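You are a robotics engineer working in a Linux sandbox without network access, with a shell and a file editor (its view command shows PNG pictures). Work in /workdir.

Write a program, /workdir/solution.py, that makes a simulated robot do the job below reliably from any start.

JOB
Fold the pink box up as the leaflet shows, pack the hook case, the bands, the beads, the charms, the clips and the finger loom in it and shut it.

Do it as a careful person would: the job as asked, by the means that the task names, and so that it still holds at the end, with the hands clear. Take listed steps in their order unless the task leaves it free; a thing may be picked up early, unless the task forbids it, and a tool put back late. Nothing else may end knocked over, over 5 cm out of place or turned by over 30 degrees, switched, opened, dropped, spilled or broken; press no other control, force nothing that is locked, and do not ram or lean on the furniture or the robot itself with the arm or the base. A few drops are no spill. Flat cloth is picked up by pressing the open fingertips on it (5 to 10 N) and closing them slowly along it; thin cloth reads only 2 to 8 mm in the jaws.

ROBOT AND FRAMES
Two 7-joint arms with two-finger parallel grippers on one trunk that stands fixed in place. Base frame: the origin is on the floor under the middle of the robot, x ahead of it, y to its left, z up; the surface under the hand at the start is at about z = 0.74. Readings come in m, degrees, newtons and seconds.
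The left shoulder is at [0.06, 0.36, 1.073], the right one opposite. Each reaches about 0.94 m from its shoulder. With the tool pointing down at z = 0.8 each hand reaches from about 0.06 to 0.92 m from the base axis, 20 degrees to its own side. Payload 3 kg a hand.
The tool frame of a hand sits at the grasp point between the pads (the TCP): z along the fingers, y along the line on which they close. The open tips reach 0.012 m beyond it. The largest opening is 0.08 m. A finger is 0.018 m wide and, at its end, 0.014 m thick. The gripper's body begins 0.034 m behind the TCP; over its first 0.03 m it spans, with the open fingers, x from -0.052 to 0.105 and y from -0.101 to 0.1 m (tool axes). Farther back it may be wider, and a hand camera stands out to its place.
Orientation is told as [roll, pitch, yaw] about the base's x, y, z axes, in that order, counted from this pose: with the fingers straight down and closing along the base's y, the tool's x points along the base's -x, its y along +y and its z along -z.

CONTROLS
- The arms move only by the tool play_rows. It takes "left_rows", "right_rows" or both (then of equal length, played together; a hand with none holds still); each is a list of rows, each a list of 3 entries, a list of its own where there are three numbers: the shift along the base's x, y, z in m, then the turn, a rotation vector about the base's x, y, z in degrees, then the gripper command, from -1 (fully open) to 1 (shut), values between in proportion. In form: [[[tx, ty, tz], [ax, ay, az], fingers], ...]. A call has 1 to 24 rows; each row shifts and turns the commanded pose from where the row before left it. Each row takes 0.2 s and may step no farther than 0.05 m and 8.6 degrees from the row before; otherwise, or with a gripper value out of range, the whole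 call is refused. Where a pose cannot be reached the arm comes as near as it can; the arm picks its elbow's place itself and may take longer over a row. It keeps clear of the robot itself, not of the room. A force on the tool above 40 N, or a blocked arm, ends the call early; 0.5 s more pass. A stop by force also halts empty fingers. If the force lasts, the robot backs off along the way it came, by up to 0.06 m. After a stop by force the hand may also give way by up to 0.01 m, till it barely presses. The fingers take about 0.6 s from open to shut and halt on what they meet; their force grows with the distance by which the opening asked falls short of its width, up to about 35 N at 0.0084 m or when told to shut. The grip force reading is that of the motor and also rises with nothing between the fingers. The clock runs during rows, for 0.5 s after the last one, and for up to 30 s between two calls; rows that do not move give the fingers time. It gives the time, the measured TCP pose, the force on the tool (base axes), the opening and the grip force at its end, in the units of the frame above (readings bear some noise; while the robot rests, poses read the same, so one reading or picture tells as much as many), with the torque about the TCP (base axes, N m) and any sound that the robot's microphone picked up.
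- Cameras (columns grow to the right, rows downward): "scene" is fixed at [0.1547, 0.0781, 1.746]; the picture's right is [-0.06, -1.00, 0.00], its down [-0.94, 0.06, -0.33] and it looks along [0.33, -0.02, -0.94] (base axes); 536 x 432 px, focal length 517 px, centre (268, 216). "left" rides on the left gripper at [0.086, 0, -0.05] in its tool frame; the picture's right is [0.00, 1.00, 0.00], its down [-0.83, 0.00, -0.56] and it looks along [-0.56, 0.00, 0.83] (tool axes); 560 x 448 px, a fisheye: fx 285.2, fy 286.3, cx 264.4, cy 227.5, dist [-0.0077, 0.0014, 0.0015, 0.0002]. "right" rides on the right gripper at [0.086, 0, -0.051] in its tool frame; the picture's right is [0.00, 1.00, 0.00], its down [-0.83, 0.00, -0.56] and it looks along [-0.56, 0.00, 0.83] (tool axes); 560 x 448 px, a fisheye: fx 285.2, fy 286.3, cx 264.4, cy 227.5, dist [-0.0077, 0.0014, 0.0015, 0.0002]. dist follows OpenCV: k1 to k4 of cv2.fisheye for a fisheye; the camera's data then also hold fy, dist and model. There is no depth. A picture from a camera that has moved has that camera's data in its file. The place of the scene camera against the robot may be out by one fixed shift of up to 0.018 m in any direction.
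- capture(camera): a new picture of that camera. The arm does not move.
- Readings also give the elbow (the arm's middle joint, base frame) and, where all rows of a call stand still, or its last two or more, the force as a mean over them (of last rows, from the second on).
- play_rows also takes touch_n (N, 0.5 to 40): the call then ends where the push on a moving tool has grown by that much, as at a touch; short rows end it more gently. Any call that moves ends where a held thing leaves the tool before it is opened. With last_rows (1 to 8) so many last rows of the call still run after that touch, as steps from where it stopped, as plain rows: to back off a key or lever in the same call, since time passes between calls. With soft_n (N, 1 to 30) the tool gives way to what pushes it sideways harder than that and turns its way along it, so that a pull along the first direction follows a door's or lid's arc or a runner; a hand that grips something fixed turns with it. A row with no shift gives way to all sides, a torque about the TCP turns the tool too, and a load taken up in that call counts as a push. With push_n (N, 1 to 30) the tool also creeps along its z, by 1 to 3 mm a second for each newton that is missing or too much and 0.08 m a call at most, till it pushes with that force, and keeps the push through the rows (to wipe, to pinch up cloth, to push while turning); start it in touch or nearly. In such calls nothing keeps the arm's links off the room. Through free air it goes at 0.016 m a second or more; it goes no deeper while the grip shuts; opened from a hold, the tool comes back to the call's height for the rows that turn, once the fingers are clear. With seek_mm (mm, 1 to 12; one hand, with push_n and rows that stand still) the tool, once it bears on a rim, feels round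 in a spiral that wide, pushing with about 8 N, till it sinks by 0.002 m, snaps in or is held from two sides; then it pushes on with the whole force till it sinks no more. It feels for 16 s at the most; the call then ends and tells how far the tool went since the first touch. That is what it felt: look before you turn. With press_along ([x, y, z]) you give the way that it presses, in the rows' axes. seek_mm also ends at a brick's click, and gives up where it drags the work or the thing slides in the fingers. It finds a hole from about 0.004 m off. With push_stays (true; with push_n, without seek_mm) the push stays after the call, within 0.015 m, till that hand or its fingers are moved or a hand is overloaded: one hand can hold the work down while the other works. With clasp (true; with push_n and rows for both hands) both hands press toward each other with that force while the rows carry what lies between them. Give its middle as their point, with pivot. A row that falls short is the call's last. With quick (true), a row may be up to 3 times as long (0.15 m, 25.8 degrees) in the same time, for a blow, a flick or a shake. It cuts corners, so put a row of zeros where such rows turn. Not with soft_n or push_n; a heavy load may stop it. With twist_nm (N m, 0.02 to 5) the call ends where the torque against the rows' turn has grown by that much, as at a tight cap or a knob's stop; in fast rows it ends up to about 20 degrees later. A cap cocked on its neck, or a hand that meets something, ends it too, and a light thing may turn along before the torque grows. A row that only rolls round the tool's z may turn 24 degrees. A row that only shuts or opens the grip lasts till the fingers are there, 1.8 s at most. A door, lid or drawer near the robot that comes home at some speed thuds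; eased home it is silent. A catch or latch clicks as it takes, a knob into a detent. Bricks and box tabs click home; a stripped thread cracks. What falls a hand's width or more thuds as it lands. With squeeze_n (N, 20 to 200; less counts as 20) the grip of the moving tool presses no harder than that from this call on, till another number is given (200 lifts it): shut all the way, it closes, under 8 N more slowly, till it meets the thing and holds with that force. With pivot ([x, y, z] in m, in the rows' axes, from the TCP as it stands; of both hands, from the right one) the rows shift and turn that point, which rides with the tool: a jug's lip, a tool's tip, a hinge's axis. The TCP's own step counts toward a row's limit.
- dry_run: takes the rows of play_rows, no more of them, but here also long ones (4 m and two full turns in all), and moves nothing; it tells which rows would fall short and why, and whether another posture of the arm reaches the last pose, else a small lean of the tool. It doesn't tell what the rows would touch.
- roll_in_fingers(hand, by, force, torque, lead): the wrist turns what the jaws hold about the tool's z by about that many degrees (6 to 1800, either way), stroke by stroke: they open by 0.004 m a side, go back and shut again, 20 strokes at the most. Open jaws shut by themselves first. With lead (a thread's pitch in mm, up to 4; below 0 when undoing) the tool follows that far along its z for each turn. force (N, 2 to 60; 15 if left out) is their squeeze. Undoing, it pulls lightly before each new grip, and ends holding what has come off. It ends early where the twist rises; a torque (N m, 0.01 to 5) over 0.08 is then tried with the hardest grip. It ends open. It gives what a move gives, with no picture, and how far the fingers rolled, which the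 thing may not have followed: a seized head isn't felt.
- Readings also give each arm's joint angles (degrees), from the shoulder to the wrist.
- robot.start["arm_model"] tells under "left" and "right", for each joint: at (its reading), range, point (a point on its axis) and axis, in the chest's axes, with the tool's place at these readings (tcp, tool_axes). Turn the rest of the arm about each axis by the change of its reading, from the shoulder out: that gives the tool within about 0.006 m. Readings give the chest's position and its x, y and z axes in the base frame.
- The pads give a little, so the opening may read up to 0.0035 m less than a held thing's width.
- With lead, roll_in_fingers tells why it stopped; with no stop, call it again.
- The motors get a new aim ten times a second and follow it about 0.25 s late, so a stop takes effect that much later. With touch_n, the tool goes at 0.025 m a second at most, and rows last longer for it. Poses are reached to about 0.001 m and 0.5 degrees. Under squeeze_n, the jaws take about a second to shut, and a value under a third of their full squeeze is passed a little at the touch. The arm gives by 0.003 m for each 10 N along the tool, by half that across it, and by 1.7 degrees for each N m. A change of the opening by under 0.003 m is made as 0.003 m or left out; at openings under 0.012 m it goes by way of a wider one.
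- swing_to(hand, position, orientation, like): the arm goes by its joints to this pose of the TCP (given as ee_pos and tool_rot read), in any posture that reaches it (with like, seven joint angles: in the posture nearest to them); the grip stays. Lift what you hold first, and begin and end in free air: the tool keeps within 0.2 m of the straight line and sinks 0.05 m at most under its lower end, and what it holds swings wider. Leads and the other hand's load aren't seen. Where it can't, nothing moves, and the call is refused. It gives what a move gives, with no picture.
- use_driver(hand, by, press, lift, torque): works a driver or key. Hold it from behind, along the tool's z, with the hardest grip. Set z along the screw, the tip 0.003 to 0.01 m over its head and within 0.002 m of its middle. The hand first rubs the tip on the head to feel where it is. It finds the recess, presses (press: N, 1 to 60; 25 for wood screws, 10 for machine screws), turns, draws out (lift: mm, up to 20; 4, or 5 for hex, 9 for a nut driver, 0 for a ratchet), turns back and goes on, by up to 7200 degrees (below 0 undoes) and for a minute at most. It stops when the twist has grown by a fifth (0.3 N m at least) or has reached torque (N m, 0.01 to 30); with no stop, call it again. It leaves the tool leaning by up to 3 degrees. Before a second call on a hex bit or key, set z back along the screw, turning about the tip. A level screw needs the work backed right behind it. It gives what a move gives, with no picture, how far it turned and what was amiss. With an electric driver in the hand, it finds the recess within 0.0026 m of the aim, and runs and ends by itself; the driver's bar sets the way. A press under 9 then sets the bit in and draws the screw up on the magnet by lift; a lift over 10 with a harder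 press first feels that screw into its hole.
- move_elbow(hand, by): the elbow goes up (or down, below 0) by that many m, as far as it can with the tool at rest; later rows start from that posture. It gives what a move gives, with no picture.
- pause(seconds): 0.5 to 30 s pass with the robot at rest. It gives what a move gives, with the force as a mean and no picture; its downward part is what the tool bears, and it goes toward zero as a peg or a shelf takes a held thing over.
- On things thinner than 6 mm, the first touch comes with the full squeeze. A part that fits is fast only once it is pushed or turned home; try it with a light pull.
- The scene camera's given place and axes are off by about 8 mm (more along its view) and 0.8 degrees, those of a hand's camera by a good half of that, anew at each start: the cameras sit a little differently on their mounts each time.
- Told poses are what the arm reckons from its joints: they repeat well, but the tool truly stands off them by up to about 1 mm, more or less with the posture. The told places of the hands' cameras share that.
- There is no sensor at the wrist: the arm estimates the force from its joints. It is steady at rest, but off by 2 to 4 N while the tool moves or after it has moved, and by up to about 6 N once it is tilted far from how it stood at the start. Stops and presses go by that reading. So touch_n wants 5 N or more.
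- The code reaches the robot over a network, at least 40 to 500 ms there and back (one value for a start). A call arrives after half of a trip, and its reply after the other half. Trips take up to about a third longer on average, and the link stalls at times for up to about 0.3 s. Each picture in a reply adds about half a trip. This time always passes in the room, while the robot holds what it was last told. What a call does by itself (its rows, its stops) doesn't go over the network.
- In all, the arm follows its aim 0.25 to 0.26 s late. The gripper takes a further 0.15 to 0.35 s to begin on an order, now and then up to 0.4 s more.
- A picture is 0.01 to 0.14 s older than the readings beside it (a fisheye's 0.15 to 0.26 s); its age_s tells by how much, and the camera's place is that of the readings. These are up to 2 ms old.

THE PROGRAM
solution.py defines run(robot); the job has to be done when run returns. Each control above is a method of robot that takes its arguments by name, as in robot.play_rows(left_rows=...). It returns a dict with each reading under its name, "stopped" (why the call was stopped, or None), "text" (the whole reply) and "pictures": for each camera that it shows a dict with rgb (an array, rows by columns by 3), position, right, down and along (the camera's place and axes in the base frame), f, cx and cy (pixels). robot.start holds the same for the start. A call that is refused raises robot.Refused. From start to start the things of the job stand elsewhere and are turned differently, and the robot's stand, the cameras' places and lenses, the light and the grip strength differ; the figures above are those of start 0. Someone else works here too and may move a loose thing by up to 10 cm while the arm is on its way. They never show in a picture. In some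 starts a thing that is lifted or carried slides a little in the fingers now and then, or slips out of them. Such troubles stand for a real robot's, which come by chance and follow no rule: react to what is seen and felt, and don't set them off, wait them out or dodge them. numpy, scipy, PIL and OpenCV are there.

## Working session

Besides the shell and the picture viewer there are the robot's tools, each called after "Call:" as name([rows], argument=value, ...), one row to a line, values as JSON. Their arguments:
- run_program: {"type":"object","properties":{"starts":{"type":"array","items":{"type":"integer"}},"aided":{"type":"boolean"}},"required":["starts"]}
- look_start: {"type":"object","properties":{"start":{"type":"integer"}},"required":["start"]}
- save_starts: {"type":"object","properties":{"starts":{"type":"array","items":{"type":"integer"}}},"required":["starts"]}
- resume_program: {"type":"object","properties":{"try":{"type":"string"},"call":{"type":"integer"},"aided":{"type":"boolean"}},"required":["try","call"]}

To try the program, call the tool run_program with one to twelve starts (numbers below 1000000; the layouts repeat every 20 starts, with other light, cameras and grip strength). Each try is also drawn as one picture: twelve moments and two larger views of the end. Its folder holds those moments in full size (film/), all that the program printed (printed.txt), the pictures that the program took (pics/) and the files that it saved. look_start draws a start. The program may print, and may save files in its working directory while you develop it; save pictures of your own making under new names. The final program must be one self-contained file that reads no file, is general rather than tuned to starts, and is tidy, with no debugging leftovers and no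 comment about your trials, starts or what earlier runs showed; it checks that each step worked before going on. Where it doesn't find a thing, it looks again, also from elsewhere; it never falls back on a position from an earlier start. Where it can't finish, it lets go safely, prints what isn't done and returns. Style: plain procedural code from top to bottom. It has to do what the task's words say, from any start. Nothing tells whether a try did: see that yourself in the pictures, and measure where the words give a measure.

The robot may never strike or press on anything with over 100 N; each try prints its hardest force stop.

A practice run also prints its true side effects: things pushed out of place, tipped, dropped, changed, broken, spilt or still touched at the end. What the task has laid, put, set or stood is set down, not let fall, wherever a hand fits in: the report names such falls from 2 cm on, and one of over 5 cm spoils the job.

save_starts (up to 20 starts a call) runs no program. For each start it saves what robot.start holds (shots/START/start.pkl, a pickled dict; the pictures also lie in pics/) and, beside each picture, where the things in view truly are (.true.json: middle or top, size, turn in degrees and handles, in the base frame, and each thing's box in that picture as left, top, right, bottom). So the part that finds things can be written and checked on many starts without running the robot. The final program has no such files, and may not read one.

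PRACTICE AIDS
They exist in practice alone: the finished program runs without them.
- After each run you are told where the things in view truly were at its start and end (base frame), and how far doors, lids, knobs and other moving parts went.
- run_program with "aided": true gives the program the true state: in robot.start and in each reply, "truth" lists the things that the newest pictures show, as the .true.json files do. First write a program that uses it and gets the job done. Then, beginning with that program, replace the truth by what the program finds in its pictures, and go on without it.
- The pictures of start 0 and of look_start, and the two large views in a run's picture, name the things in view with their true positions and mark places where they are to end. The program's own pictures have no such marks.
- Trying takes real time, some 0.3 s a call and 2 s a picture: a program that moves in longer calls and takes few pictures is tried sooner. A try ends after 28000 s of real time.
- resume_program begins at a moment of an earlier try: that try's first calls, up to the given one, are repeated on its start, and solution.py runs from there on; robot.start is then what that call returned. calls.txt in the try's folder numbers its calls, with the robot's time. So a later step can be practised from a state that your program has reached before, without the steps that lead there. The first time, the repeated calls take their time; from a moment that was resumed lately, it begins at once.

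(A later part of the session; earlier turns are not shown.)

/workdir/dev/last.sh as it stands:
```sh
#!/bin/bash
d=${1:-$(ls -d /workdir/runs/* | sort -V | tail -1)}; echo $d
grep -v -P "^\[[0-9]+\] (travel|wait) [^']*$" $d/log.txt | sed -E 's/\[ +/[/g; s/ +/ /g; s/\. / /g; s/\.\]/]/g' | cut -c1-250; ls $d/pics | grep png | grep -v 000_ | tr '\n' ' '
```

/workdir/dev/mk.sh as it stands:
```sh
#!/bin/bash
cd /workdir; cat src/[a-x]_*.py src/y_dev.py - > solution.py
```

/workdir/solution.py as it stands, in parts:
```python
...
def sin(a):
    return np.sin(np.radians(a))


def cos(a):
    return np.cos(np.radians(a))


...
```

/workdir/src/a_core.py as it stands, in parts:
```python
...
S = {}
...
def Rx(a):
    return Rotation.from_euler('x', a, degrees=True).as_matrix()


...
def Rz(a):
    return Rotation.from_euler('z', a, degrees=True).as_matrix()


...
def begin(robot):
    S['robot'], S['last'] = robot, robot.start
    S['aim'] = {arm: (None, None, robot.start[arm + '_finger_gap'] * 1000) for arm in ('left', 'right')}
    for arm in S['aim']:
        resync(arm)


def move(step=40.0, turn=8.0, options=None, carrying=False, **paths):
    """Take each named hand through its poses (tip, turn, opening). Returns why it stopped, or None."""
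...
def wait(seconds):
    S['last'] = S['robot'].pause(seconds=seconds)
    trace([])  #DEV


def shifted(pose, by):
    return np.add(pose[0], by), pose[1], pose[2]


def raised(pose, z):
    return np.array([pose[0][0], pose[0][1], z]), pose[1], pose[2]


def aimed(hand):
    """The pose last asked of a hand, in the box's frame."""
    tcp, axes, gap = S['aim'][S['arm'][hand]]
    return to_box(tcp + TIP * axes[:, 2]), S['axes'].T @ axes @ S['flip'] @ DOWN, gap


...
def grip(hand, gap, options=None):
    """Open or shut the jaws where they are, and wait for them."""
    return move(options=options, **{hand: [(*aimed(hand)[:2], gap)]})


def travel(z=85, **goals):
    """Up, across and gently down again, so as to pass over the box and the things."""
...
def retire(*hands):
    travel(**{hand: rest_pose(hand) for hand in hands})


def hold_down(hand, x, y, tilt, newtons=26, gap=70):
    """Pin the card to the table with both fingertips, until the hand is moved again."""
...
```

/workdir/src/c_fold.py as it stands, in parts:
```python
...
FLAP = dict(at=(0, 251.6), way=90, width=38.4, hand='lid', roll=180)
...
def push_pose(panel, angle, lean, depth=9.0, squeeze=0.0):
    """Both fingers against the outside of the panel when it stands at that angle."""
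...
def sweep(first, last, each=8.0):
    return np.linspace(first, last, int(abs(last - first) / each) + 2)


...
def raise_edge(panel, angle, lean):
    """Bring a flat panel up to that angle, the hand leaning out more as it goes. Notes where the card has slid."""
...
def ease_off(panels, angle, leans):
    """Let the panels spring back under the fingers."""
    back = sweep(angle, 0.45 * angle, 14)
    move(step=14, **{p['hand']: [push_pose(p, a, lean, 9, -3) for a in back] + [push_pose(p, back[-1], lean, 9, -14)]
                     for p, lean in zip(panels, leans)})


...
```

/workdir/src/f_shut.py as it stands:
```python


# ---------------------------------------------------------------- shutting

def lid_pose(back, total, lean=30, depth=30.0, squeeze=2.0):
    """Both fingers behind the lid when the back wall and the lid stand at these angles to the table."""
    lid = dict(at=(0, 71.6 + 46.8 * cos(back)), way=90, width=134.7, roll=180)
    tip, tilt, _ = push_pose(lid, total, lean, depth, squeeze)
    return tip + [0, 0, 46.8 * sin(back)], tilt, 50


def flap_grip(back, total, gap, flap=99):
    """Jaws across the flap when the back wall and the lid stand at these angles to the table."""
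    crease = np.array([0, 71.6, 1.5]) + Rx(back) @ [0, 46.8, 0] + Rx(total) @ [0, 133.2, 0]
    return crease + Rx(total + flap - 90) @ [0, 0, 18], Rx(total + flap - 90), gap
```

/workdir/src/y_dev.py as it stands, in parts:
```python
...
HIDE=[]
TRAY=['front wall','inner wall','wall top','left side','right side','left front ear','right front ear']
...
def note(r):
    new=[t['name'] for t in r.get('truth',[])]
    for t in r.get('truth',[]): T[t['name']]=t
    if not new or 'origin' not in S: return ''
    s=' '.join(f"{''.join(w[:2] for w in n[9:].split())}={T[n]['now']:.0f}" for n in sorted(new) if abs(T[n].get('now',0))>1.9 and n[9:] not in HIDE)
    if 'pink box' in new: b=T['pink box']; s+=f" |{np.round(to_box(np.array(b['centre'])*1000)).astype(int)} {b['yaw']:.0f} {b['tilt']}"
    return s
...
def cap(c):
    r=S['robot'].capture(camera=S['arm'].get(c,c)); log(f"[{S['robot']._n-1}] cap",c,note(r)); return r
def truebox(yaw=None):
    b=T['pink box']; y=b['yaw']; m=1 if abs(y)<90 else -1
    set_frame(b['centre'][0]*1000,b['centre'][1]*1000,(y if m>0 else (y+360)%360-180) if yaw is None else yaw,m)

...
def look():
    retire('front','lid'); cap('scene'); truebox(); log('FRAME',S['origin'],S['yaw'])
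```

Call:
resume_program(try="056_start0", call=240, aided=true)

```text
start 0: the program ran to its end; ended at 618 s after 30 calls; force stops 0; side effects: none; picture: runs/058_start0/film.png
truly, at the start (base frame, m): pink box middle [0.547, -0.035, 0.741], turned -3.0 degrees; hook case middle [0.468, -0.328, 0.748], turned 177.0 degrees; pink box inside top [0.547, -0.034, 0.743], turned -3.0 degrees; bands middle [0.43, 0.358, 0.75], turned -51.0 degrees; beads middle [0.73, 0.337, 0.75], turned 147.0 degrees; charms middle [0.5, 0.336, 0.75], turned 171.0 degrees; clips middle [0.497, -0.255, 0.748], turned -115.0 degrees; finger loom middle [0.58, -0.271, 0.751], turned -18.0 degrees; pink box wall top middle [0.54, -0.157, 0.741], turned to -0.0 degrees (shut 90.0, open 0.0); pink box inner wall middle [0.538, -0.184, 0.741], turned to 0.0 degrees (shut 90.0, open 0.0); pink box front wall middle [0.541, -0.13, 0.741], turned to -0.0 degrees (shut 90.0, open 0.0); pink box lid flap middle [0.563, 0.235, 0.741], turned to 0.0 degrees (shut 90.0, open 0.0); pink box left front ear middle [0.436, -0.126, 0.741], turned to -0.0 degrees (shut 90.0, open 0.0); pink box right front ear middle [0.646, -0.139, 0.741], turned to -0.0 degrees (shut 90.0, open 0.0); pink box lid middle [0.558, 0.15, 0.741], turned to 0.0 degrees (shut 90.0, open 0.0); pink box left side middle [0.442, -0.029, 0.741], turned to -0.0 degrees (shut 90.0, open 0.0)
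truly, at the end (base frame, m): pink box middle [0.547, -0.109, 0.741], turned -3.0 degrees; hook case middle [0.558, -0.059, 0.751], turned 177.0 degrees; pink box inside top [0.548, -0.107, 0.743], turned -3.0 degrees; bands middle [0.498, -0.139, 0.753], turned -48.0 degrees; beads middle [0.547, -0.14, 0.753], turned 150.0 degrees; charms middle [0.596, -0.145, 0.753], turned 168.0 degrees; clips middle [0.509, -0.09, 0.751], turned -80.0 degrees; finger loom middle [0.585, -0.09, 0.754], turned -3.0 degrees; pink box wall top middle [0.544, -0.177, 0.789], turned to 87.5 degrees (shut 90.0, open 0.0); pink box front wall middle [0.543, -0.181, 0.765], turned to 89.4 degrees (shut 90.0, open 0.0); pink box inner wall middle [0.544, -0.173, 0.766], turned to 91.6 degrees (shut 90.0, open 0.0); pink box right front ear middle [0.596, -0.18, 0.765], turned to 89.6 degrees (shut 90.0, open 0.0); pink box left side middle [0.466, -0.104, 0.765], turned to 89.1 degrees (shut 90.0, open 0.0); pink box right side middle [0.629, -0.113, 0.765], turned to 89.1 degrees (shut 90.0, open 0.0); pink box lid middle [0.553, -0.007, 0.844], turned to 39.6 degrees (shut 90.0, open 0.0); pink box lid flap middle [0.552, -0.026, 0.912], turned to 85.9 degrees (shut 90.0, open 0.0)
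truly, parts that move: pink box wall top turns from 90 (shut) to 0 (open) degrees: -0 at the start, -0 to 87.6 on the way, 87.5 at the end; pink box inner wall turns from 90 (shut) to 0 (open) degrees: 0 at the start, 0 to 91.6 on the way, 91.6 at the end; pink box front wall turns from 90 (shut) to 0 (open) degrees: -0 at the start, -0 to 90.5 on the way, 89.4 at the end; pink box lid flap turns from 90 (shut) to 0 (open) degrees: 0 at the start, 0 to 99 on the way, 85.9 at the end; pink box left front ear turns from 90 (shut) to 0 (open) degrees: -0 at the start, -0 to -0 on the way, -0 at the end; pink box right front ear turns from 90 (shut) to 0 (open) degrees: -0 at the start, -0 to 90.6 on the way, 89.6 at the end; pink box lid turns from 90 (shut) to 0 (open) degrees: 0 at the start, -0.1 to 69.6 on the way, 39.6 at the end; pink box left side turns from 90 (shut) to 0 (open) degrees: -0 at the start, -0 to 89.1 on the way, 89.1 at the end
```

```bash
cd /workdir; dev/last.sh | grep -v -E "catch_edge|hold_down"
```

```text
/workdir/runs/058_start0
[3] f[-0.2 -72.7 47.5] F[-1 -4 15] g60 |[0 1 1] -3 0
[6] grip l[0.4 252.1 19.7] F[2 3 0] g3 leliwi=92 lifl=90 riliwi=90 |[0 1 1] -3 0
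[7] l[0.3 202.4 128.9] F[3 4 -1] g3 leliwi=92 li=15 lifl=80 riliwi=90 |[0 1 2] -3 0
[8] l[0.3 122.6 176.6] F[3 3 -1] g3 leliwi=92 li=13 lifl=81 riliwi=90 |[0 1 2] -3 0
[10] l[0.3 210.4 120.9] F[2 5 1] g3 leliwi=92 li=2 lifl=83 riliwi=90 |[0 1 1] -3 0
[11] grip l[-0.1 210.7 121.2] F[2 2 -1] g40 leliwi=92 lifl=83 riliwi=90 |[0 1 1] -3 0
[12] l[0.6 191.1 155 ] F[1 0 -3] g40 lifl=83 |[0 1 1] -3 0
[15] l[0.8 225.9 52.7] F[0 3 0] g50 leliwi=92 lifl=83 riliwi=90 |[0 1 1] -3 0
[16] l[0.2 185.4 102.8] F[1 0 -1] g50 leliwi=92 li=5 lifl=86 riliwi=90 |[0 1 1] -3 0
[17] l[0.6 116.2 142.8] F[0 1 -1] g50 leliwi=92 li=8 lifl=86 riliwi=90 |[0 1 2] -3 0
[18] l[0.2 53.2 142.2] F[1 2 0] g50 leliwi=92 li=15 lifl=86 riliwi=90 |[0 1 2] -3 0
[19] l[-0 21.5 124.9] F[1 2 0] g50 leliwi=92 li=36 lifl=86 riliwi=90 |[0 1 1] -3 0
[20] l[0.3 -2.8 96.6] F[1 2 0] g50 leliwi=92 li=58 lifl=86 riliwi=90 |[0 1 1] -3 0
[21] l[0.7 -6.5 89.4] F[2 1 1] g50 leliwi=92 li=64 lifl=86 riliwi=90 |[0 1 1] -3 0
[22] l[0.2 -9.9 81.2] F[2 1 5] g50 leliwi=92 li=70 lifl=86 riliwi=90 |[0 1 1] -3 0
[23] l[0.1 -10 80.9] F[-2 12 15] g50 leliwi=92 li=70 lifl=85 riliwi=90 |[0 1 1] -3 0
[24] cap front leliwi=92 li=70 lifl=85 riliwi=90 |[0 1 1] -3 0
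[26] l[0 -13.6 100.1] F[0 2 -2] g50 leliwi=92 li=60 lifl=86 riliwi=90 |[1 0 1] -3 0
[27] l[0.5 5.4 140.3] F[0 0 -1] g50 leliwi=92 li=53 lifl=86 riliwi=90 |[1 1 1] -3 0
[28] cap front leliwi=92 li=53 lifl=86 riliwi=90 |[1 1 1] -3 0
[30] cap scene li=40 lifl=86 |[0 1 1] -3 0
292_scene.png 317_right.png 322_right.png 324_scene.png 
```

```bash
cd /workdir; cat >> src/f_shut.py <<'E'


def tuck_pose(total, flap, lean=12, reach=26.0):
    """Both fingertips on the outside of the flap, that far from its crease."""
    crease = np.array([0, 74.0, 48.3]) + Rx(total) @ [0, 133.2, 0]
    return crease + Rx(total + flap) @ [0, reach, -1.5] - Rx(lean) @ [0, 9, 0], Rx(lean) @ Rz(90), 50
E
dev/mk.sh <<'E'
def run(robot):
    HIDE.extend(TRAY+['left back ear','right back ear','left lid wing','right lid wing'])
    begin(robot); note(robot.start); truebox()
    for a in ('left','right'): S['aim'][a]=S['aim'][a][:2]+(0,)
    hold_down('front',0,145,Rx(18)@Rz(90),28); f=raise_edge(FLAP,92,28); ease_off([f],92,[28]); look()
    if T['pink box lid flap']['now']<30: return
    p=(np.array([0,-73,58.]),Rx(35)@Rz(90),60)
    travel(front=p)
    move(step=3,front=[raised(p,42)])
    travel(lid=flap_grip(0,0,60,80))
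    grip('lid',0,dict(squeeze_n=20))
    for a,b in ((0,40),(40,70)):
        move(step=14,lid=[flap_grip(.9*t,t,0,np.interp(t,[0,30],[80,65])) for t in sweep(a,b)])
    wait(2.5)
    move(step=10,lid=[flap_grip(.9*t,t,0,np.interp(t,[36,70],[52,65])) for t in sweep(70,36)])
    grip('lid',40)
    move(step=20,lid=[shifted(aimed('lid'),Rx(0)@[0,0,40])])
    travel(z=170,lid=shifted(lid_pose(26,28,35,15,0),[0,25,0]))
    move(step=10,lid=[lid_pose(26,28,35,15,0)])
    for a,b in ((28,50),(50,80),(80,115)):
        move(step=10,lid=[lid_pose(min(.85*t,90),t,35,np.interp(t,[28,70],[15,30])) for t in sweep(a,b)])
    move(step=8,lid=[lid_pose(90,117,35,88),lid_pose(90,130,35,88)])
    cap('scene')
    move(step=10,front=[shifted(aimed('front'),[0,-10,20]),shifted(aimed('front'),[0,-70,30])])
    move(step=5,lid=[lid_pose(90,t,35,88) for t in sweep(130,152)])
    move(step=20,front=[shifted(tuck_pose(152,40),[0,-30,10])])
    move(step=6,front=[tuck_pose(152,45)])
    cap('front')
    for t,f in ((153,55),(154,65),(155,75),(156,85),(158,95),(161,97),(164,96),(166,95)):
        if move(step=4,front=[tuck_pose(t,f)],lid=[lid_pose(88,t+2,35,88)]): break
    cap('front')
    move(step=4,front=[shifted(aimed('front'),[0,-12,3])],lid=[lid_pose(88,172,35,88)])
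    cap('front')
    top=np.array([0,-62,95.]),Rx(5)@Rz(90),50
    move(step=8,front=[raised(aimed('front'),95),top])
    move(step=5,front=[raised(top,45)],lid=[lid_pose(90,182,35,88)])
    cap('front'); wait(3)
    move(step=3,lid=[shifted(aimed('lid'),[0,0,20])],front=[raised(top,70)])
    retire('lid','front'); cap('scene'); wait(20); cap('scene')
E
```

```text
(no output)
```

Call:
resume_program(try="053_start0", call=223, aided=true)

```text
start 0: the program ran to its end; ended at 648 s after 60 calls; force stops 0; side effects: none; picture: runs/059_start0/film.png
truly, at the start (base frame, m): pink box middle [0.547, -0.035, 0.741], turned -3.0 degrees; hook case middle [0.468, -0.328, 0.748], turned 177.0 degrees; pink box inside top [0.547, -0.034, 0.743], turned -3.0 degrees; bands middle [0.43, 0.358, 0.75], turned -51.0 degrees; beads middle [0.73, 0.337, 0.75], turned 147.0 degrees; charms middle [0.5, 0.336, 0.75], turned 171.0 degrees; clips middle [0.497, -0.255, 0.748], turned -115.0 degrees; finger loom middle [0.58, -0.271, 0.751], turned -18.0 degrees; pink box wall top middle [0.54, -0.157, 0.741], turned to -0.0 degrees (shut 90.0, open 0.0); pink box inner wall middle [0.538, -0.184, 0.741], turned to 0.0 degrees (shut 90.0, open 0.0); pink box front wall middle [0.541, -0.13, 0.741], turned to -0.0 degrees (shut 90.0, open 0.0); pink box lid flap middle [0.563, 0.235, 0.741], turned to 0.0 degrees (shut 90.0, open 0.0); pink box left front ear middle [0.436, -0.126, 0.741], turned to -0.0 degrees (shut 90.0, open 0.0); pink box right front ear middle [0.646, -0.139, 0.741], turned to -0.0 degrees (shut 90.0, open 0.0); pink box lid middle [0.558, 0.15, 0.741], turned to 0.0 degrees (shut 90.0, open 0.0); pink box left side middle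 [0.442, -0.029, 0.741], turned to -0.0 degrees (shut 90.0, open 0.0)
truly, at the end (base frame, m): pink box middle [0.548, -0.108, 0.741], turned -3.0 degrees; hook case middle [0.558, -0.057, 0.751], turned 177.0 degrees; pink box inside top [0.548, -0.106, 0.743], turned -3.0 degrees; bands middle [0.499, -0.139, 0.753], turned -48.0 degrees; beads middle [0.548, -0.139, 0.753], turned 150.0 degrees; charms middle [0.597, -0.144, 0.753], turned 168.0 degrees; clips middle [0.51, -0.089, 0.751], turned -80.0 degrees; finger loom middle [0.586, -0.09, 0.754], turned -3.0 degrees; pink box lid flap middle [0.561, 0.129, 0.832], turned to 65.1 degrees (shut 90.0, open 0.0); pink box wall top middle [0.544, -0.176, 0.789], turned to 87.5 degrees (shut 90.0, open 0.0); pink box front wall middle [0.544, -0.18, 0.765], turned to 89.4 degrees (shut 90.0, open 0.0); pink box inner wall middle [0.545, -0.172, 0.766], turned to 91.6 degrees (shut 90.0, open 0.0); pink box right front ear middle [0.597, -0.179, 0.765], turned to 89.6 degrees (shut 90.0, open 0.0); pink box lid middle [0.557, 0.068, 0.787], turned to -0.0 degrees (shut 90.0, open 0.0); pink box left lid wing middle [0.481, 0.068, 0.804], turned to 92.3 degrees (shut 90.0, open 0.0); pink box right lid wing middle [0.634, 0.059, 0.804], turned to 90.1 degrees (shut 90.0, open 0.0)
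truly, parts that move: pink box wall top turns from 90 (shut) to 0 (open) degrees: -0 at the start, -0 to 87.6 on the way, 87.5 at the end; pink box inner wall turns from 90 (shut) to 0 (open) degrees: 0 at the start, 0 to 91.6 on the way, 91.6 at the end; pink box front wall turns from 90 (shut) to 0 (open) degrees: -0 at the start, -0 to 89.7 on the way, 89.4 at the end; pink box lid flap turns from 90 (shut) to 0 (open) degrees: 0 at the start, 0 to 114.2 on the way, 65.1 at the end; pink box left front ear turns from 90 (shut) to 0 (open) degrees: -0 at the start, -0 to -0 on the way, -0 at the end; pink box right front ear turns from 90 (shut) to 0 (open) degrees: -0 at the start, -0 to 89.9 on the way, 89.6 at the end; pink box lid turns from 90 (shut) to 0 (open) degrees: 0 at the start, -1.6 to 13.7 on the way, -0 at the end; pink box left side turns from 90 (shut) to 0 (open) degrees: -0 at the start, -0 to 89.1 on the way, 89.1 at the end
```

```bash
cd /workdir; dev/last.sh | grep -v -E "catch_edge|hold_down"
```

```text
/workdir/runs/059_start0
[12] raise_edge l[0.2 260.8 29.7] F[2 5 0] g20 lifl=90 |[0 -1 1] -3 0
[13] ease_off l[-0.7 295.3 23.2] F[2 0 0] g20 lifl=44 |[0 -1 2] -3 0
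[15] cap scene lifl=44 |[0 -1 2] -3 0
FRAME [547 -110 740] -3.0
[18] f[-0.6 -71.5 48.2] F[-3 -3 20] g60 |[0 1 1] -3 0
[21] grip l[0.2 255.2 20.1] F[2 2 0] g3 lifl=78 |[0 1 1] -3 0
[22] l[0.4 207.9 132.9] F[1 2 -2] g3 li=14 lifl=62 |[1 1 3] -3 1
[23] l[0.6 126.2 182.4] F[1 2 -1] g3 li=14 lifl=62 |[1 1 3] -3 1
[25] l[0.4 219.9 123.5] F[3 -1 -1] g3 li=3 lifl=51 |[1 2 2] -3 0
[26] grip l[0.8 219.9 123.8] F[1 1 -1] g40 lifl=46 |[1 2 1] -3 0
[27] l[-0.1 219.6 163.6] F[0 1 -2] g40 lifl=44 |[1 2 1] -3 0
[30] l[0.3 233 67.2] F[0 4 1] g50 lifl=114 |[1 2 1] -3 0
[31] l[-0.2 187.7 110.1] F[0 2 0] g50 lifl=66 |[1 2 1] -3 0
[32] l[0.2 117.5 142.4] F[2 1 -1] g50 |[1 2 1] -3 0
[33] l[-0 37.3 138.1] F[1 2 -1] g50 |[1 2 1] -3 0
[34] l[0.1 51.1 79.1] F[0 0 1] g50 bawa=24 |[1 2 1] -3 0
[35] cap scene bawa=24 |[1 2 1] -3 0
[36] f[-0.9 -141.6 70.9] F[1 -1 -2] g60 bawa=24 |[1 2 1] -3 0
[37] l[1.4 40.5 67.5] F[-1 2 1] g50 bawa=24 |[1 2 1] -3 0
[38] f[-0.3 -106.4 114.5] F[1 -1 -1] g50 bawa=24 |[1 2 1] -3 0
[39] f[-0.1 -76 102.4] F[2 -3 -1] g50 bawa=24 |[1 2 1] -3 0
[40] cap front bawa=24 |[1 2 1] -3 0
[41] f[-0.3 -75.8 95.2] F[2 -1 0] g50 l[0.5 42.1 66 ] F[0 0 0] g50 bawa=24 |[1 2 1] -3 0
[42] f[-0.2 -74.5 89.2] F[3 -1 0] g50 l[0.6 42.3 66.1] F[0 0 0] g50 bawa=24 |[1 2 1] -3 0
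[43] f[-0.3 -71.6 83.1] F[4 -2 -1] g50 l[0.6 40.8 65.2] F[0 1 1] g50 bawa=24 |[1 2 1] -3 0
[44] f[-0.4 -69.1 78.4] F[3 -2 1] g50 l[0.6 40.8 65.3] F[0 1 1] g50 bawa=24 |[1 2 1] -3 0
[45] f[-0.4 -66.3 71.5] F[1 -2 0] g50 l[0.9 40.1 64.6] F[0 2 0] g50 bawa=24 |[1 2 1] -3 0
[46] f[-0.2 -66.1 64.2] F[-1 0 1] g50 l[1 39.4 62.5] F[0 2 0] g50 bawa=24 |[1 2 1] -3 0
[47] f[0 -67.3 56.9] F[1 1 -1] g50 l[0.8 38.6 61.6] F[0 1 -1] g50 bawa=24 |[1 2 1] -3 0
[48] f[-0.1 -68 53.1] F[0 0 -1] g50 l[0.7 38.5 60.5] F[0 2 0] g50 bawa=24 |[1 2 1] -3 0
[49] cap front bawa=24 |[1 2 1] -3 0
[50] f[-0.6 -79.7 56.3] F[2 0 0] g50 l[0.9 37.7 58.4] F[1 2 1] g50 bawa=24 |[1 2 1] -3 0
[51] cap front bawa=24 |[1 2 1] -3 0
[52] f[-0.3 -60.4 95.4] F[0 -2 -2] g50 bawa=24 |[1 2 1] -3 0
[53] f[0.3 -59.7 49.8] F[-1 -3 12] g50 l[1.5 33.8 53.7] F[1 3 0] g50 bawa=24 |[1 2 1] -3 0
[54] cap front bawa=24 |[1 2 1] -3 0
[56] l[1.7 33.8 73.1] F[1 1 -1] g50 f[0.4 -60.7 70.5] F[0 0 -3] g50 bawa=24 |[1 2 1] -3 0
[58] cap scene lifl=65 |[1 2 1] -3 0
[60] cap scene lifl=65 |[1 2 1] -3 0
272_scene.png 288_scene.png 309_scene.png 314_right.png 323_right.png 325_right.png 328_right.png 333_scene.png 335_scene.png 
```

```bash
cd /workdir; cat >> src/f_shut.py <<'E'


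def flap_pose(total, flap, lean=30):
    """Both fingers behind the flap, which stands at that angle to the lid."""
    _, y, z = Rx(min(0.85 * total, 90)) @ [0, 46.8, 0] + Rx(total) @ [0, 133.2, 0]
    tip, tilt, _ = push_pose(dict(FLAP, at=(0, 71.6 + y)), total + flap, lean, 12)
    return tip + [0, 0, z], tilt, 50
E
cat > /tmp/tuck.py <<'E'
    move(step=8,lid=[lid_pose(90,117,35,88),lid_pose(90,130,35,88)])
    cap('scene')
    move(step=10,front=[shifted(aimed('front'),[0,-10,20]),shifted(aimed('front'),[0,-70,30])])
    move(step=5,lid=[lid_pose(90,t,35,88) for t in sweep(130,152)])
    move(step=20,front=[shifted(tuck_pose(152,40),[0,-30,10])])
    move(step=6,front=[tuck_pose(152,45)])
    cap('front')
    for t,f in ((153,55),(154,65),(155,75),(156,85),(158,95),(161,97),(164,96),(166,95)):
        if move(step=4,front=[tuck_pose(t,f)],lid=[lid_pose(88,t+2,35,88)]): break
    cap('front')
    move(step=4,front=[shifted(aimed('front'),[0,-12,3])],lid=[lid_pose(88,172,35,88)])
    cap('front')
    top=np.array([0,-62,95.]),Rx(5)@Rz(90),50
    move(step=8,front=[raised(aimed('front'),95),top])
    move(step=5,front=[raised(top,45)],lid=[lid_pose(90,182,35,88)])
    cap('front'); wait(3)
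    move(step=3,lid=[shifted(aimed('lid'),[0,0,20])],front=[raised(top,70)])
    retire('lid','front'); cap('scene'); wait(20); cap('scene')
E
(cat <<'E'
def run(robot):
    HIDE.extend(TRAY+['left back ear','right back ear','left lid wing','right lid wing'])
    begin(robot); note(robot.start); truebox()
    for a in ('left','right'): S['aim'][a]=S['aim'][a][:2]+(0,)
    p=(np.array([0,-73,58.]),Rx(35)@Rz(90),60)
    travel(front=p)
    move(step=3,front=[raised(p,42)])
    travel(lid=shifted(flap_pose(0,40),[0,12,0]))
    move(step=5,lid=[flap_pose(0,45),flap_pose(2,62)])
    for a,b in ((2,20),(20,50),(50,80),(80,105)):
        move(step=14,lid=[flap_pose(t,62) for t in sweep(a,b)])
    wait(2)
    move(step=14,lid=[flap_pose(t,np.interp(t,[45,105],[45,60])) for t in sweep(105,40)])
    cap('scene')
    move(step=14,lid=[shifted(aimed('lid'),[0,25,0]),lid_pose(32,36,35,18,0)])
    for a,b in ((36,80),(80,115)):
        move(step=14,lid=[lid_pose(min(.9*t,90),t,35,18) for t in sweep(a,b)])
E
cat /tmp/tuck.py) | dev/mk.sh; grep -n " capture" runs/059_start0/calls.txt | tail -9 | head -2
```

```text
223:223 508.8 s capture
238:238 540.4 s capture
```

Call:
resume_program(try="059_start0", call=238, aided=true)

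```text
start 0: the program ran to its end; ended at 641 s after 43 calls; force stops 1, the hardest at 40 N; side effects: none; picture: runs/060_start0/film.png
truly, at the start (base frame, m): pink box middle [0.547, -0.035, 0.741], turned -3.0 degrees; hook case middle [0.468, -0.328, 0.748], turned 177.0 degrees; pink box inside top [0.547, -0.034, 0.743], turned -3.0 degrees; bands middle [0.43, 0.358, 0.75], turned -51.0 degrees; beads middle [0.73, 0.337, 0.75], turned 147.0 degrees; charms middle [0.5, 0.336, 0.75], turned 171.0 degrees; clips middle [0.497, -0.255, 0.748], turned -115.0 degrees; finger loom middle [0.58, -0.271, 0.751], turned -18.0 degrees; pink box wall top middle [0.54, -0.157, 0.741], turned to -0.0 degrees (shut 90.0, open 0.0); pink box inner wall middle [0.538, -0.184, 0.741], turned to 0.0 degrees (shut 90.0, open 0.0); pink box front wall middle [0.541, -0.13, 0.741], turned to -0.0 degrees (shut 90.0, open 0.0); pink box lid flap middle [0.563, 0.235, 0.741], turned to 0.0 degrees (shut 90.0, open 0.0); pink box left front ear middle [0.436, -0.126, 0.741], turned to -0.0 degrees (shut 90.0, open 0.0); pink box right front ear middle [0.646, -0.139, 0.741], turned to -0.0 degrees (shut 90.0, open 0.0); pink box lid middle [0.558, 0.15, 0.741], turned to 0.0 degrees (shut 90.0, open 0.0); pink box left side middle [0.442, -0.029, 0.741], turned to -0.0 degrees (shut 90.0, open 0.0)
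truly, at the end (base frame, m): pink box middle [0.546, -0.111, 0.741], turned -3.0 degrees; hook case middle [0.557, -0.059, 0.751], turned 179.0 degrees; pink box inside top [0.546, -0.109, 0.743], turned -3.0 degrees; bands middle [0.497, -0.146, 0.753], turned -48.0 degrees; beads middle [0.546, -0.146, 0.753], turned 150.0 degrees; charms middle [0.595, -0.15, 0.753], turned 169.0 degrees; clips middle [0.508, -0.091, 0.751], turned -80.0 degrees; finger loom middle [0.584, -0.092, 0.754], turned -2.0 degrees; pink box wall top middle [0.543, -0.179, 0.789], turned to 87.6 degrees (shut 90.0, open 0.0); pink box front wall middle [0.543, -0.182, 0.765], turned to 89.4 degrees (shut 90.0, open 0.0); pink box inner wall middle [0.543, -0.175, 0.766], turned to 91.5 degrees (shut 90.0, open 0.0); pink box right front ear middle [0.595, -0.181, 0.765], turned to 89.6 degrees (shut 90.0, open 0.0); pink box lid flap middle [0.552, 0.001, 0.924], turned to 44.6 degrees (shut 90.0, open 0.0); pink box left side middle [0.465, -0.106, 0.765], turned to 89.9 degrees (shut 90.0, open 0.0); pink box lid middle [0.552, 0.002, 0.843], turned to 31.8 degrees (shut 90.0, open 0.0); pink box right side middle [0.628, -0.115, 0.765], turned to 89.7 degrees (shut 90.0, open 0.0)
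truly, parts that move: pink box wall top turns from 90 (shut) to 0 (open) degrees: -0 at the start, -0 to 87.6 on the way, 87.6 at the end; pink box inner wall turns from 90 (shut) to 0 (open) degrees: 0 at the start, 0 to 91.5 on the way, 91.5 at the end; pink box front wall turns from 90 (shut) to 0 (open) degrees: -0 at the start, -0 to 89.6 on the way, 89.4 at the end; pink box lid flap turns from 90 (shut) to 0 (open) degrees: 0 at the start, 0 to 89.6 on the way, 44.6 at the end; pink box left front ear turns from 90 (shut) to 0 (open) degrees: -0 at the start, -0 to -0 on the way, -0 at the end; pink box right front ear turns from 90 (shut) to 0 (open) degrees: -0 at the start, -0 to 89.8 on the way, 89.6 at the end; pink box lid turns from 90 (shut) to 0 (open) degrees: 0 at the start, 0 to 62.6 on the way, 31.8 at the end; pink box left side turns from 90 (shut) to 0 (open) degrees: -0 at the start, -0 to 89.9 on the way, 89.9 at the end
```

```bash
cd /workdir; dev/last.sh | grep -v -E "catch_edge|hold_down"
```

```text
/workdir/runs/060_start0
[3] f[0.7 -72.7 47.1] F[-2 -2 16] g60 |[0 1 2] -3 0
[6] l[-0.2 272.1 26.9] F[1 2 -1] g50 li=2 lifl=56 |[0 1 1] -3 0
[7] l[-0 254 82.8] F[0 2 -2] g50 li=11 lifl=52 |[0 1 2] -3 1
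[8] l[0.2 190.2 156.1] F[0 3 -1] g50 li=14 lifl=52 |[0 1 2] -3 0
[9] l[0.5 99.3 189.9] F[1 3 0] g50 li=13 lifl=57 |[0 1 1] -3 0
[10] l[0.5 20.8 186.3] F[2 3 1] g50 li=15 lifl=50 |[1 1 1] -3 0
[12] l[-0.2 223 136 ] F[1 0 0] g50 li=3 lifl=44 |[1 1 1] -3 0
[13] cap scene li=3 lifl=44 |[1 1 1] -3 0
[14] l[0.4 217.6 85.3] F[0 1 1] g50 li=3 lifl=44 |[1 1 1] -3 0
[15] l[0.2 114.6 156.9] F[2 1 -1] g50 li=6 lifl=44 |[1 1 1] -3 0
[16] l[0.7 30.8 151.1] F[1 2 1] g50 li=24 lifl=44 |[1 1 2] -3 0
[17] l[1.2 50.3 82.2] F[0 1 3] g50 bawa=91 li=38 |[1 1 1] -3 0
[18] cap scene bawa=91 li=38 |[1 1 1] -3 0
[19] f[0.5 -142.5 71.1] F[3 -2 -1] g60 bawa=91 li=35 |[0 -3 1] -3 0
[20] l[1.2 38.9 71.3] F[-1 3 4] g50 bawa=91 li=47 |[1 -11 1] -3 0
[21] f[0.8 -107.8 114.6] F[2 -3 -2] g50 bawa=91 li=46 lifl=43 |[0 -13 1] -3 0
[22] f[1.2 -77.5 103 ] F[1 -3 0] g50 bawa=91 li=44 lifl=52 |[1 -13 1] -3 0
[23] cap front bawa=91 li=44 lifl=52 |[1 -13 1] -3 0
[24] f[1.4 -76.8 95.5] F[2 -2 -1] g50 l[1.4 39.4 71.3] F[-3 2 6] g50 bawa=90 li=44 lifl=57 |[1 -14 1] -3 0
[25] f[1 -75.9 89.2] F[2 -2 0] g50 l[1 39.9 70.7] F[-2 3 5] g50 bawa=91 li=44 lifl=60 |[1 -14 1] -3 0
[26] f[0.9 -73.6 83.8] F[2 -6 0] g50 l[1.1 40 70.7] F[-3 4 6] g50 bawa=91 li=44 lifl=70 |[1 -14 1] -3 0
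[27] f[1.1 -70.8 78.5] F[0 -5 -1] g50 l[1.2 40 70.8] F[-3 4 6] g50 bawa=91 li=44 lifl=79 |[1 -14 1] -3 0
[28] f[1.7 -69.6 73.8] F[0 -11 4] g50 l[1.5 41.2 69.8] F[-4 10 8] g50 bawa=88 li=48 lifl=80 |[1 -14 1] -3 0
[29] f[2.2 -70.8 67.8] F[1 -15 7] g50 l[2 42.1 68.5] F[-3 14 8] g50 bawa=85 li=54 lifl=78 |[2 -14 1] -3 0
[30] f[3.1 -73.1 60.6] F[2 -19 7] g50 l[2.5 43.6 66.1] F[-3 18 7] g50 bawa=82 li=62 lifl=75 |[2 -14 1] -3 0
[31] f[3 -74.5 57.8] F[2 -20 11] g50 l[3 42.6 65.4] F[-3 18 9] g50 bawa=82 li=62 lifl=74 |[2 -14 1] -3 0
[32] cap front bawa=82 li=63 lifl=74 |[2 -14 1] -3 0
[33] f[2.4 -82.6 57.3] F[4 -7 0] g50 l[2.8 37.7 65.5] F[0 10 11] g50 bawa=87 li=58 lifl=71 |[2 -14 1] -3 0
[34] cap front bawa=87 li=58 lifl=71 |[2 -14 1] -3 0
[35] f[2.1 -64.8 95.4] F[3 -11 -3] g50 bawa=91 li=35 lifl=83 |[2 -17 1] -4 0
[36] f[3.5 -68.1 83.6] F[3 -4 0] g50 l[4.5 43.8 72.6] F[2 3 4] g50 ['stopped in row 5 (left hand): the force on the tool passed its limit at 40 N (the readings are from after the stop); the commanded pose is now the measured one'] bawa=80 li=52 lifl=
[37] cap front bawa=80 li=52 lifl=72 |[3 -18 1] -3 0
[39] l[4.5 43.3 91.1] F[0 0 -1] g50 f[1.4 -61.5 75.7] F[3 -5 11] g50 bawa=77 li=60 lifl=68 |[1 -4 1] -3 0
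[41] cap scene li=32 lifl=45 |[-1 -1 1] -3 0
[43] cap scene li=32 lifl=45 |[-1 -1 1] -3 0
289_scene.png 303_scene.png 308_scene.png 313_right.png 322_right.png 324_right.png 327_right.png 332_scene.png 334_scene.png 
```

```bash
cd /workdir; cat > src/f_shut.py <<'E'


# ---------------------------------------------------------------- shutting

def on_lid(total, along, out=0.0):
    """A point on the lid's outside, when the lid stands at that angle to the table and the back wall has gone first."""
    return np.array([0, 71.6, 1.5]) + Rx(min(0.87 * total, 90)) @ [0, 46.8, 0] + Rx(total) @ [0, along, -out]


def flap_pose(total, flap, lean=30):
    """Both fingers behind the flap, which stands at that angle to the lid."""
    _, y, z = on_lid(total, 133.2)
    tip, tilt, _ = push_pose(dict(FLAP, at=(0, y)), total + flap, lean, 12)
    return tip + [0, 0, z - 1.5], tilt, 50


def lid_pose(total, along, lean):
    """Open jaws, their one finger on the lid's outside and the other behind it."""
    out = 1.5 + 14 * max(sin(total + lean - 180), 0) + (133.2 - along) * max(-cos(total + lean), 0) * (total + lean < 90)
    return on_lid(total, along, out) + Rx(-lean) @ [0, 54, 0], Rx(-lean), 80


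def tuck_pose(total, flap, lean=33, reach=25.0):
    """Both fingertips on the outside of the flap, that far from its crease."""
    corner = on_lid(total, 133.2) + Rx(total + flap) @ [0, reach, -1.5 - 18 * max(sin(270 - total - flap - 90 + lean), 0)]
    return corner - Rx(lean) @ [0, 9, 0], Rx(lean) @ Rz(90), 50
E
cat > /tmp/a.py <<'E'
def run(robot):
    HIDE.extend(TRAY+['left back ear','right back ear','left lid wing','right lid wing'])
    begin(robot); note(robot.start); truebox()
    for a in ('left','right'): S['aim'][a]=S['aim'][a][:2]+(0,)
    p=(np.array([0,-73,58.]),Rx(35)@Rz(90),60)
    travel(front=p)
    move(step=3,front=[raised(p,42)])
    travel(lid=shifted(flap_pose(0,40),[0,12,0]))
    move(step=5,lid=[flap_pose(0,45),flap_pose(2,62)])
    move(step=14,lid=[flap_pose(t,62) for t in sweep(2,108)])
    wait(2)
    move(step=14,lid=[flap_pose(t,np.interp(t,[45,105],[45,60])) for t in sweep(108,40)])
    first=lid_pose(35,122,40)
    move(step=20,lid=[shifted(aimed('lid'),[0,25,0]),shifted(first,[0,25,25]),first])
    move(step=14,lid=[lid_pose(t,122,38) for t in sweep(35,117)])
    move(step=10,lid=[lid_pose(120,88,40),lid_pose(134,88,45)])
    cap('scene')
    away=shifted(aimed('front'),[0,-10,20])
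    pre=shifted(tuck_pose(154,45),[0,-22,8])
    move(step=14,front=[away,shifted(away,[0,-55,5]),pre,tuck_pose(154,45)],lid=[lid_pose(134,88,45),lid_pose(140,88,44),lid_pose(154,88,33),lid_pose(154,88,33)])
    cap('front')
    for t,f in ((154,60),(155,75),(156,90),(157,104),(160,108),(163,108),(167,106)):
        if move(step=4,front=[tuck_pose(t,f)],lid=[lid_pose(t+1,88,187-t)]): break
    cap('front')
    move(step=4,front=[shifted(aimed('front'),[0,-16,5])],lid=[lid_pose(171,88,18)])
    cap('front')
    move(step=4,lid=[lid_pose(t,88,187-t) for t in (175,180,183)])
    cap('front'); wait(3)
    move(step=3,lid=[shifted(aimed('lid'),[0,4,20])])
    retire('lid','front'); cap('scene'); wait(20); cap('scene')
E
dev/mk.sh < /tmp/a.py; python - <<'E'
import numpy as np,os
os.chdir('/tmp')
exec(open('/workdir/solution.py').read())
for t,a,l in ((35,122,40),(50,122,38),(60,122,38),(120,88,40),(134,88,45),(154,88,33),(168,88,20),(180,88,7)):
    p=lid_pose(t,a,l); print(t,p[0],'back pad',p[0]+p[1]@[0,40,0])
for t,f in ((154,45),(155,75),(157,104),(167,106)): p=tuck_pose(t,f); print(t,f,p[0],p[0]+Rx(33)@[0,9,0],'tip',on_lid(t,133.2)+Rx(t+f)@[0,38.4,0])
E
```

```text
35 [  0.  254.1  59.3] back pad [  0.  284.8  33.5]
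50 [  0.  227.7  93. ] back pad [  0.  259.2  68.3]
60 [  0.  205.1 110.1] back pad [  0.  236.7  85.5]
120 [ 0.  70.3 90.5] back pad [  0.  100.9  64.8]
134 [ 0.  49.7 74.5] back pad [ 0.  78.  46.2]
154 [ 0.  39.2 60.3] back pad [ 0.  72.7 38.6]
168 [ 0.  37.  51.5] back pad [ 0.  74.6 37.8]
180 [ 0.  37.2 44.9] back pad [ 0.  76.9 40.1]
154 45 [  0.  -81.2  99.2] [  0.  -73.7 104.1] tip [  0.  -84.4  94.2]
155 75 [  0.  -73.9  81.5] [  0.  -66.3  86.4] tip [  0.  -73.8  75.2]
157 104 [  0. -64.  71.] [  0.  -56.4  75.9] tip [  0.  -57.   62.4]
167 106 [  0.  -65.9  48.3] [  0.  -58.4  53.2] tip [  0.  -56.2  39.9]
```

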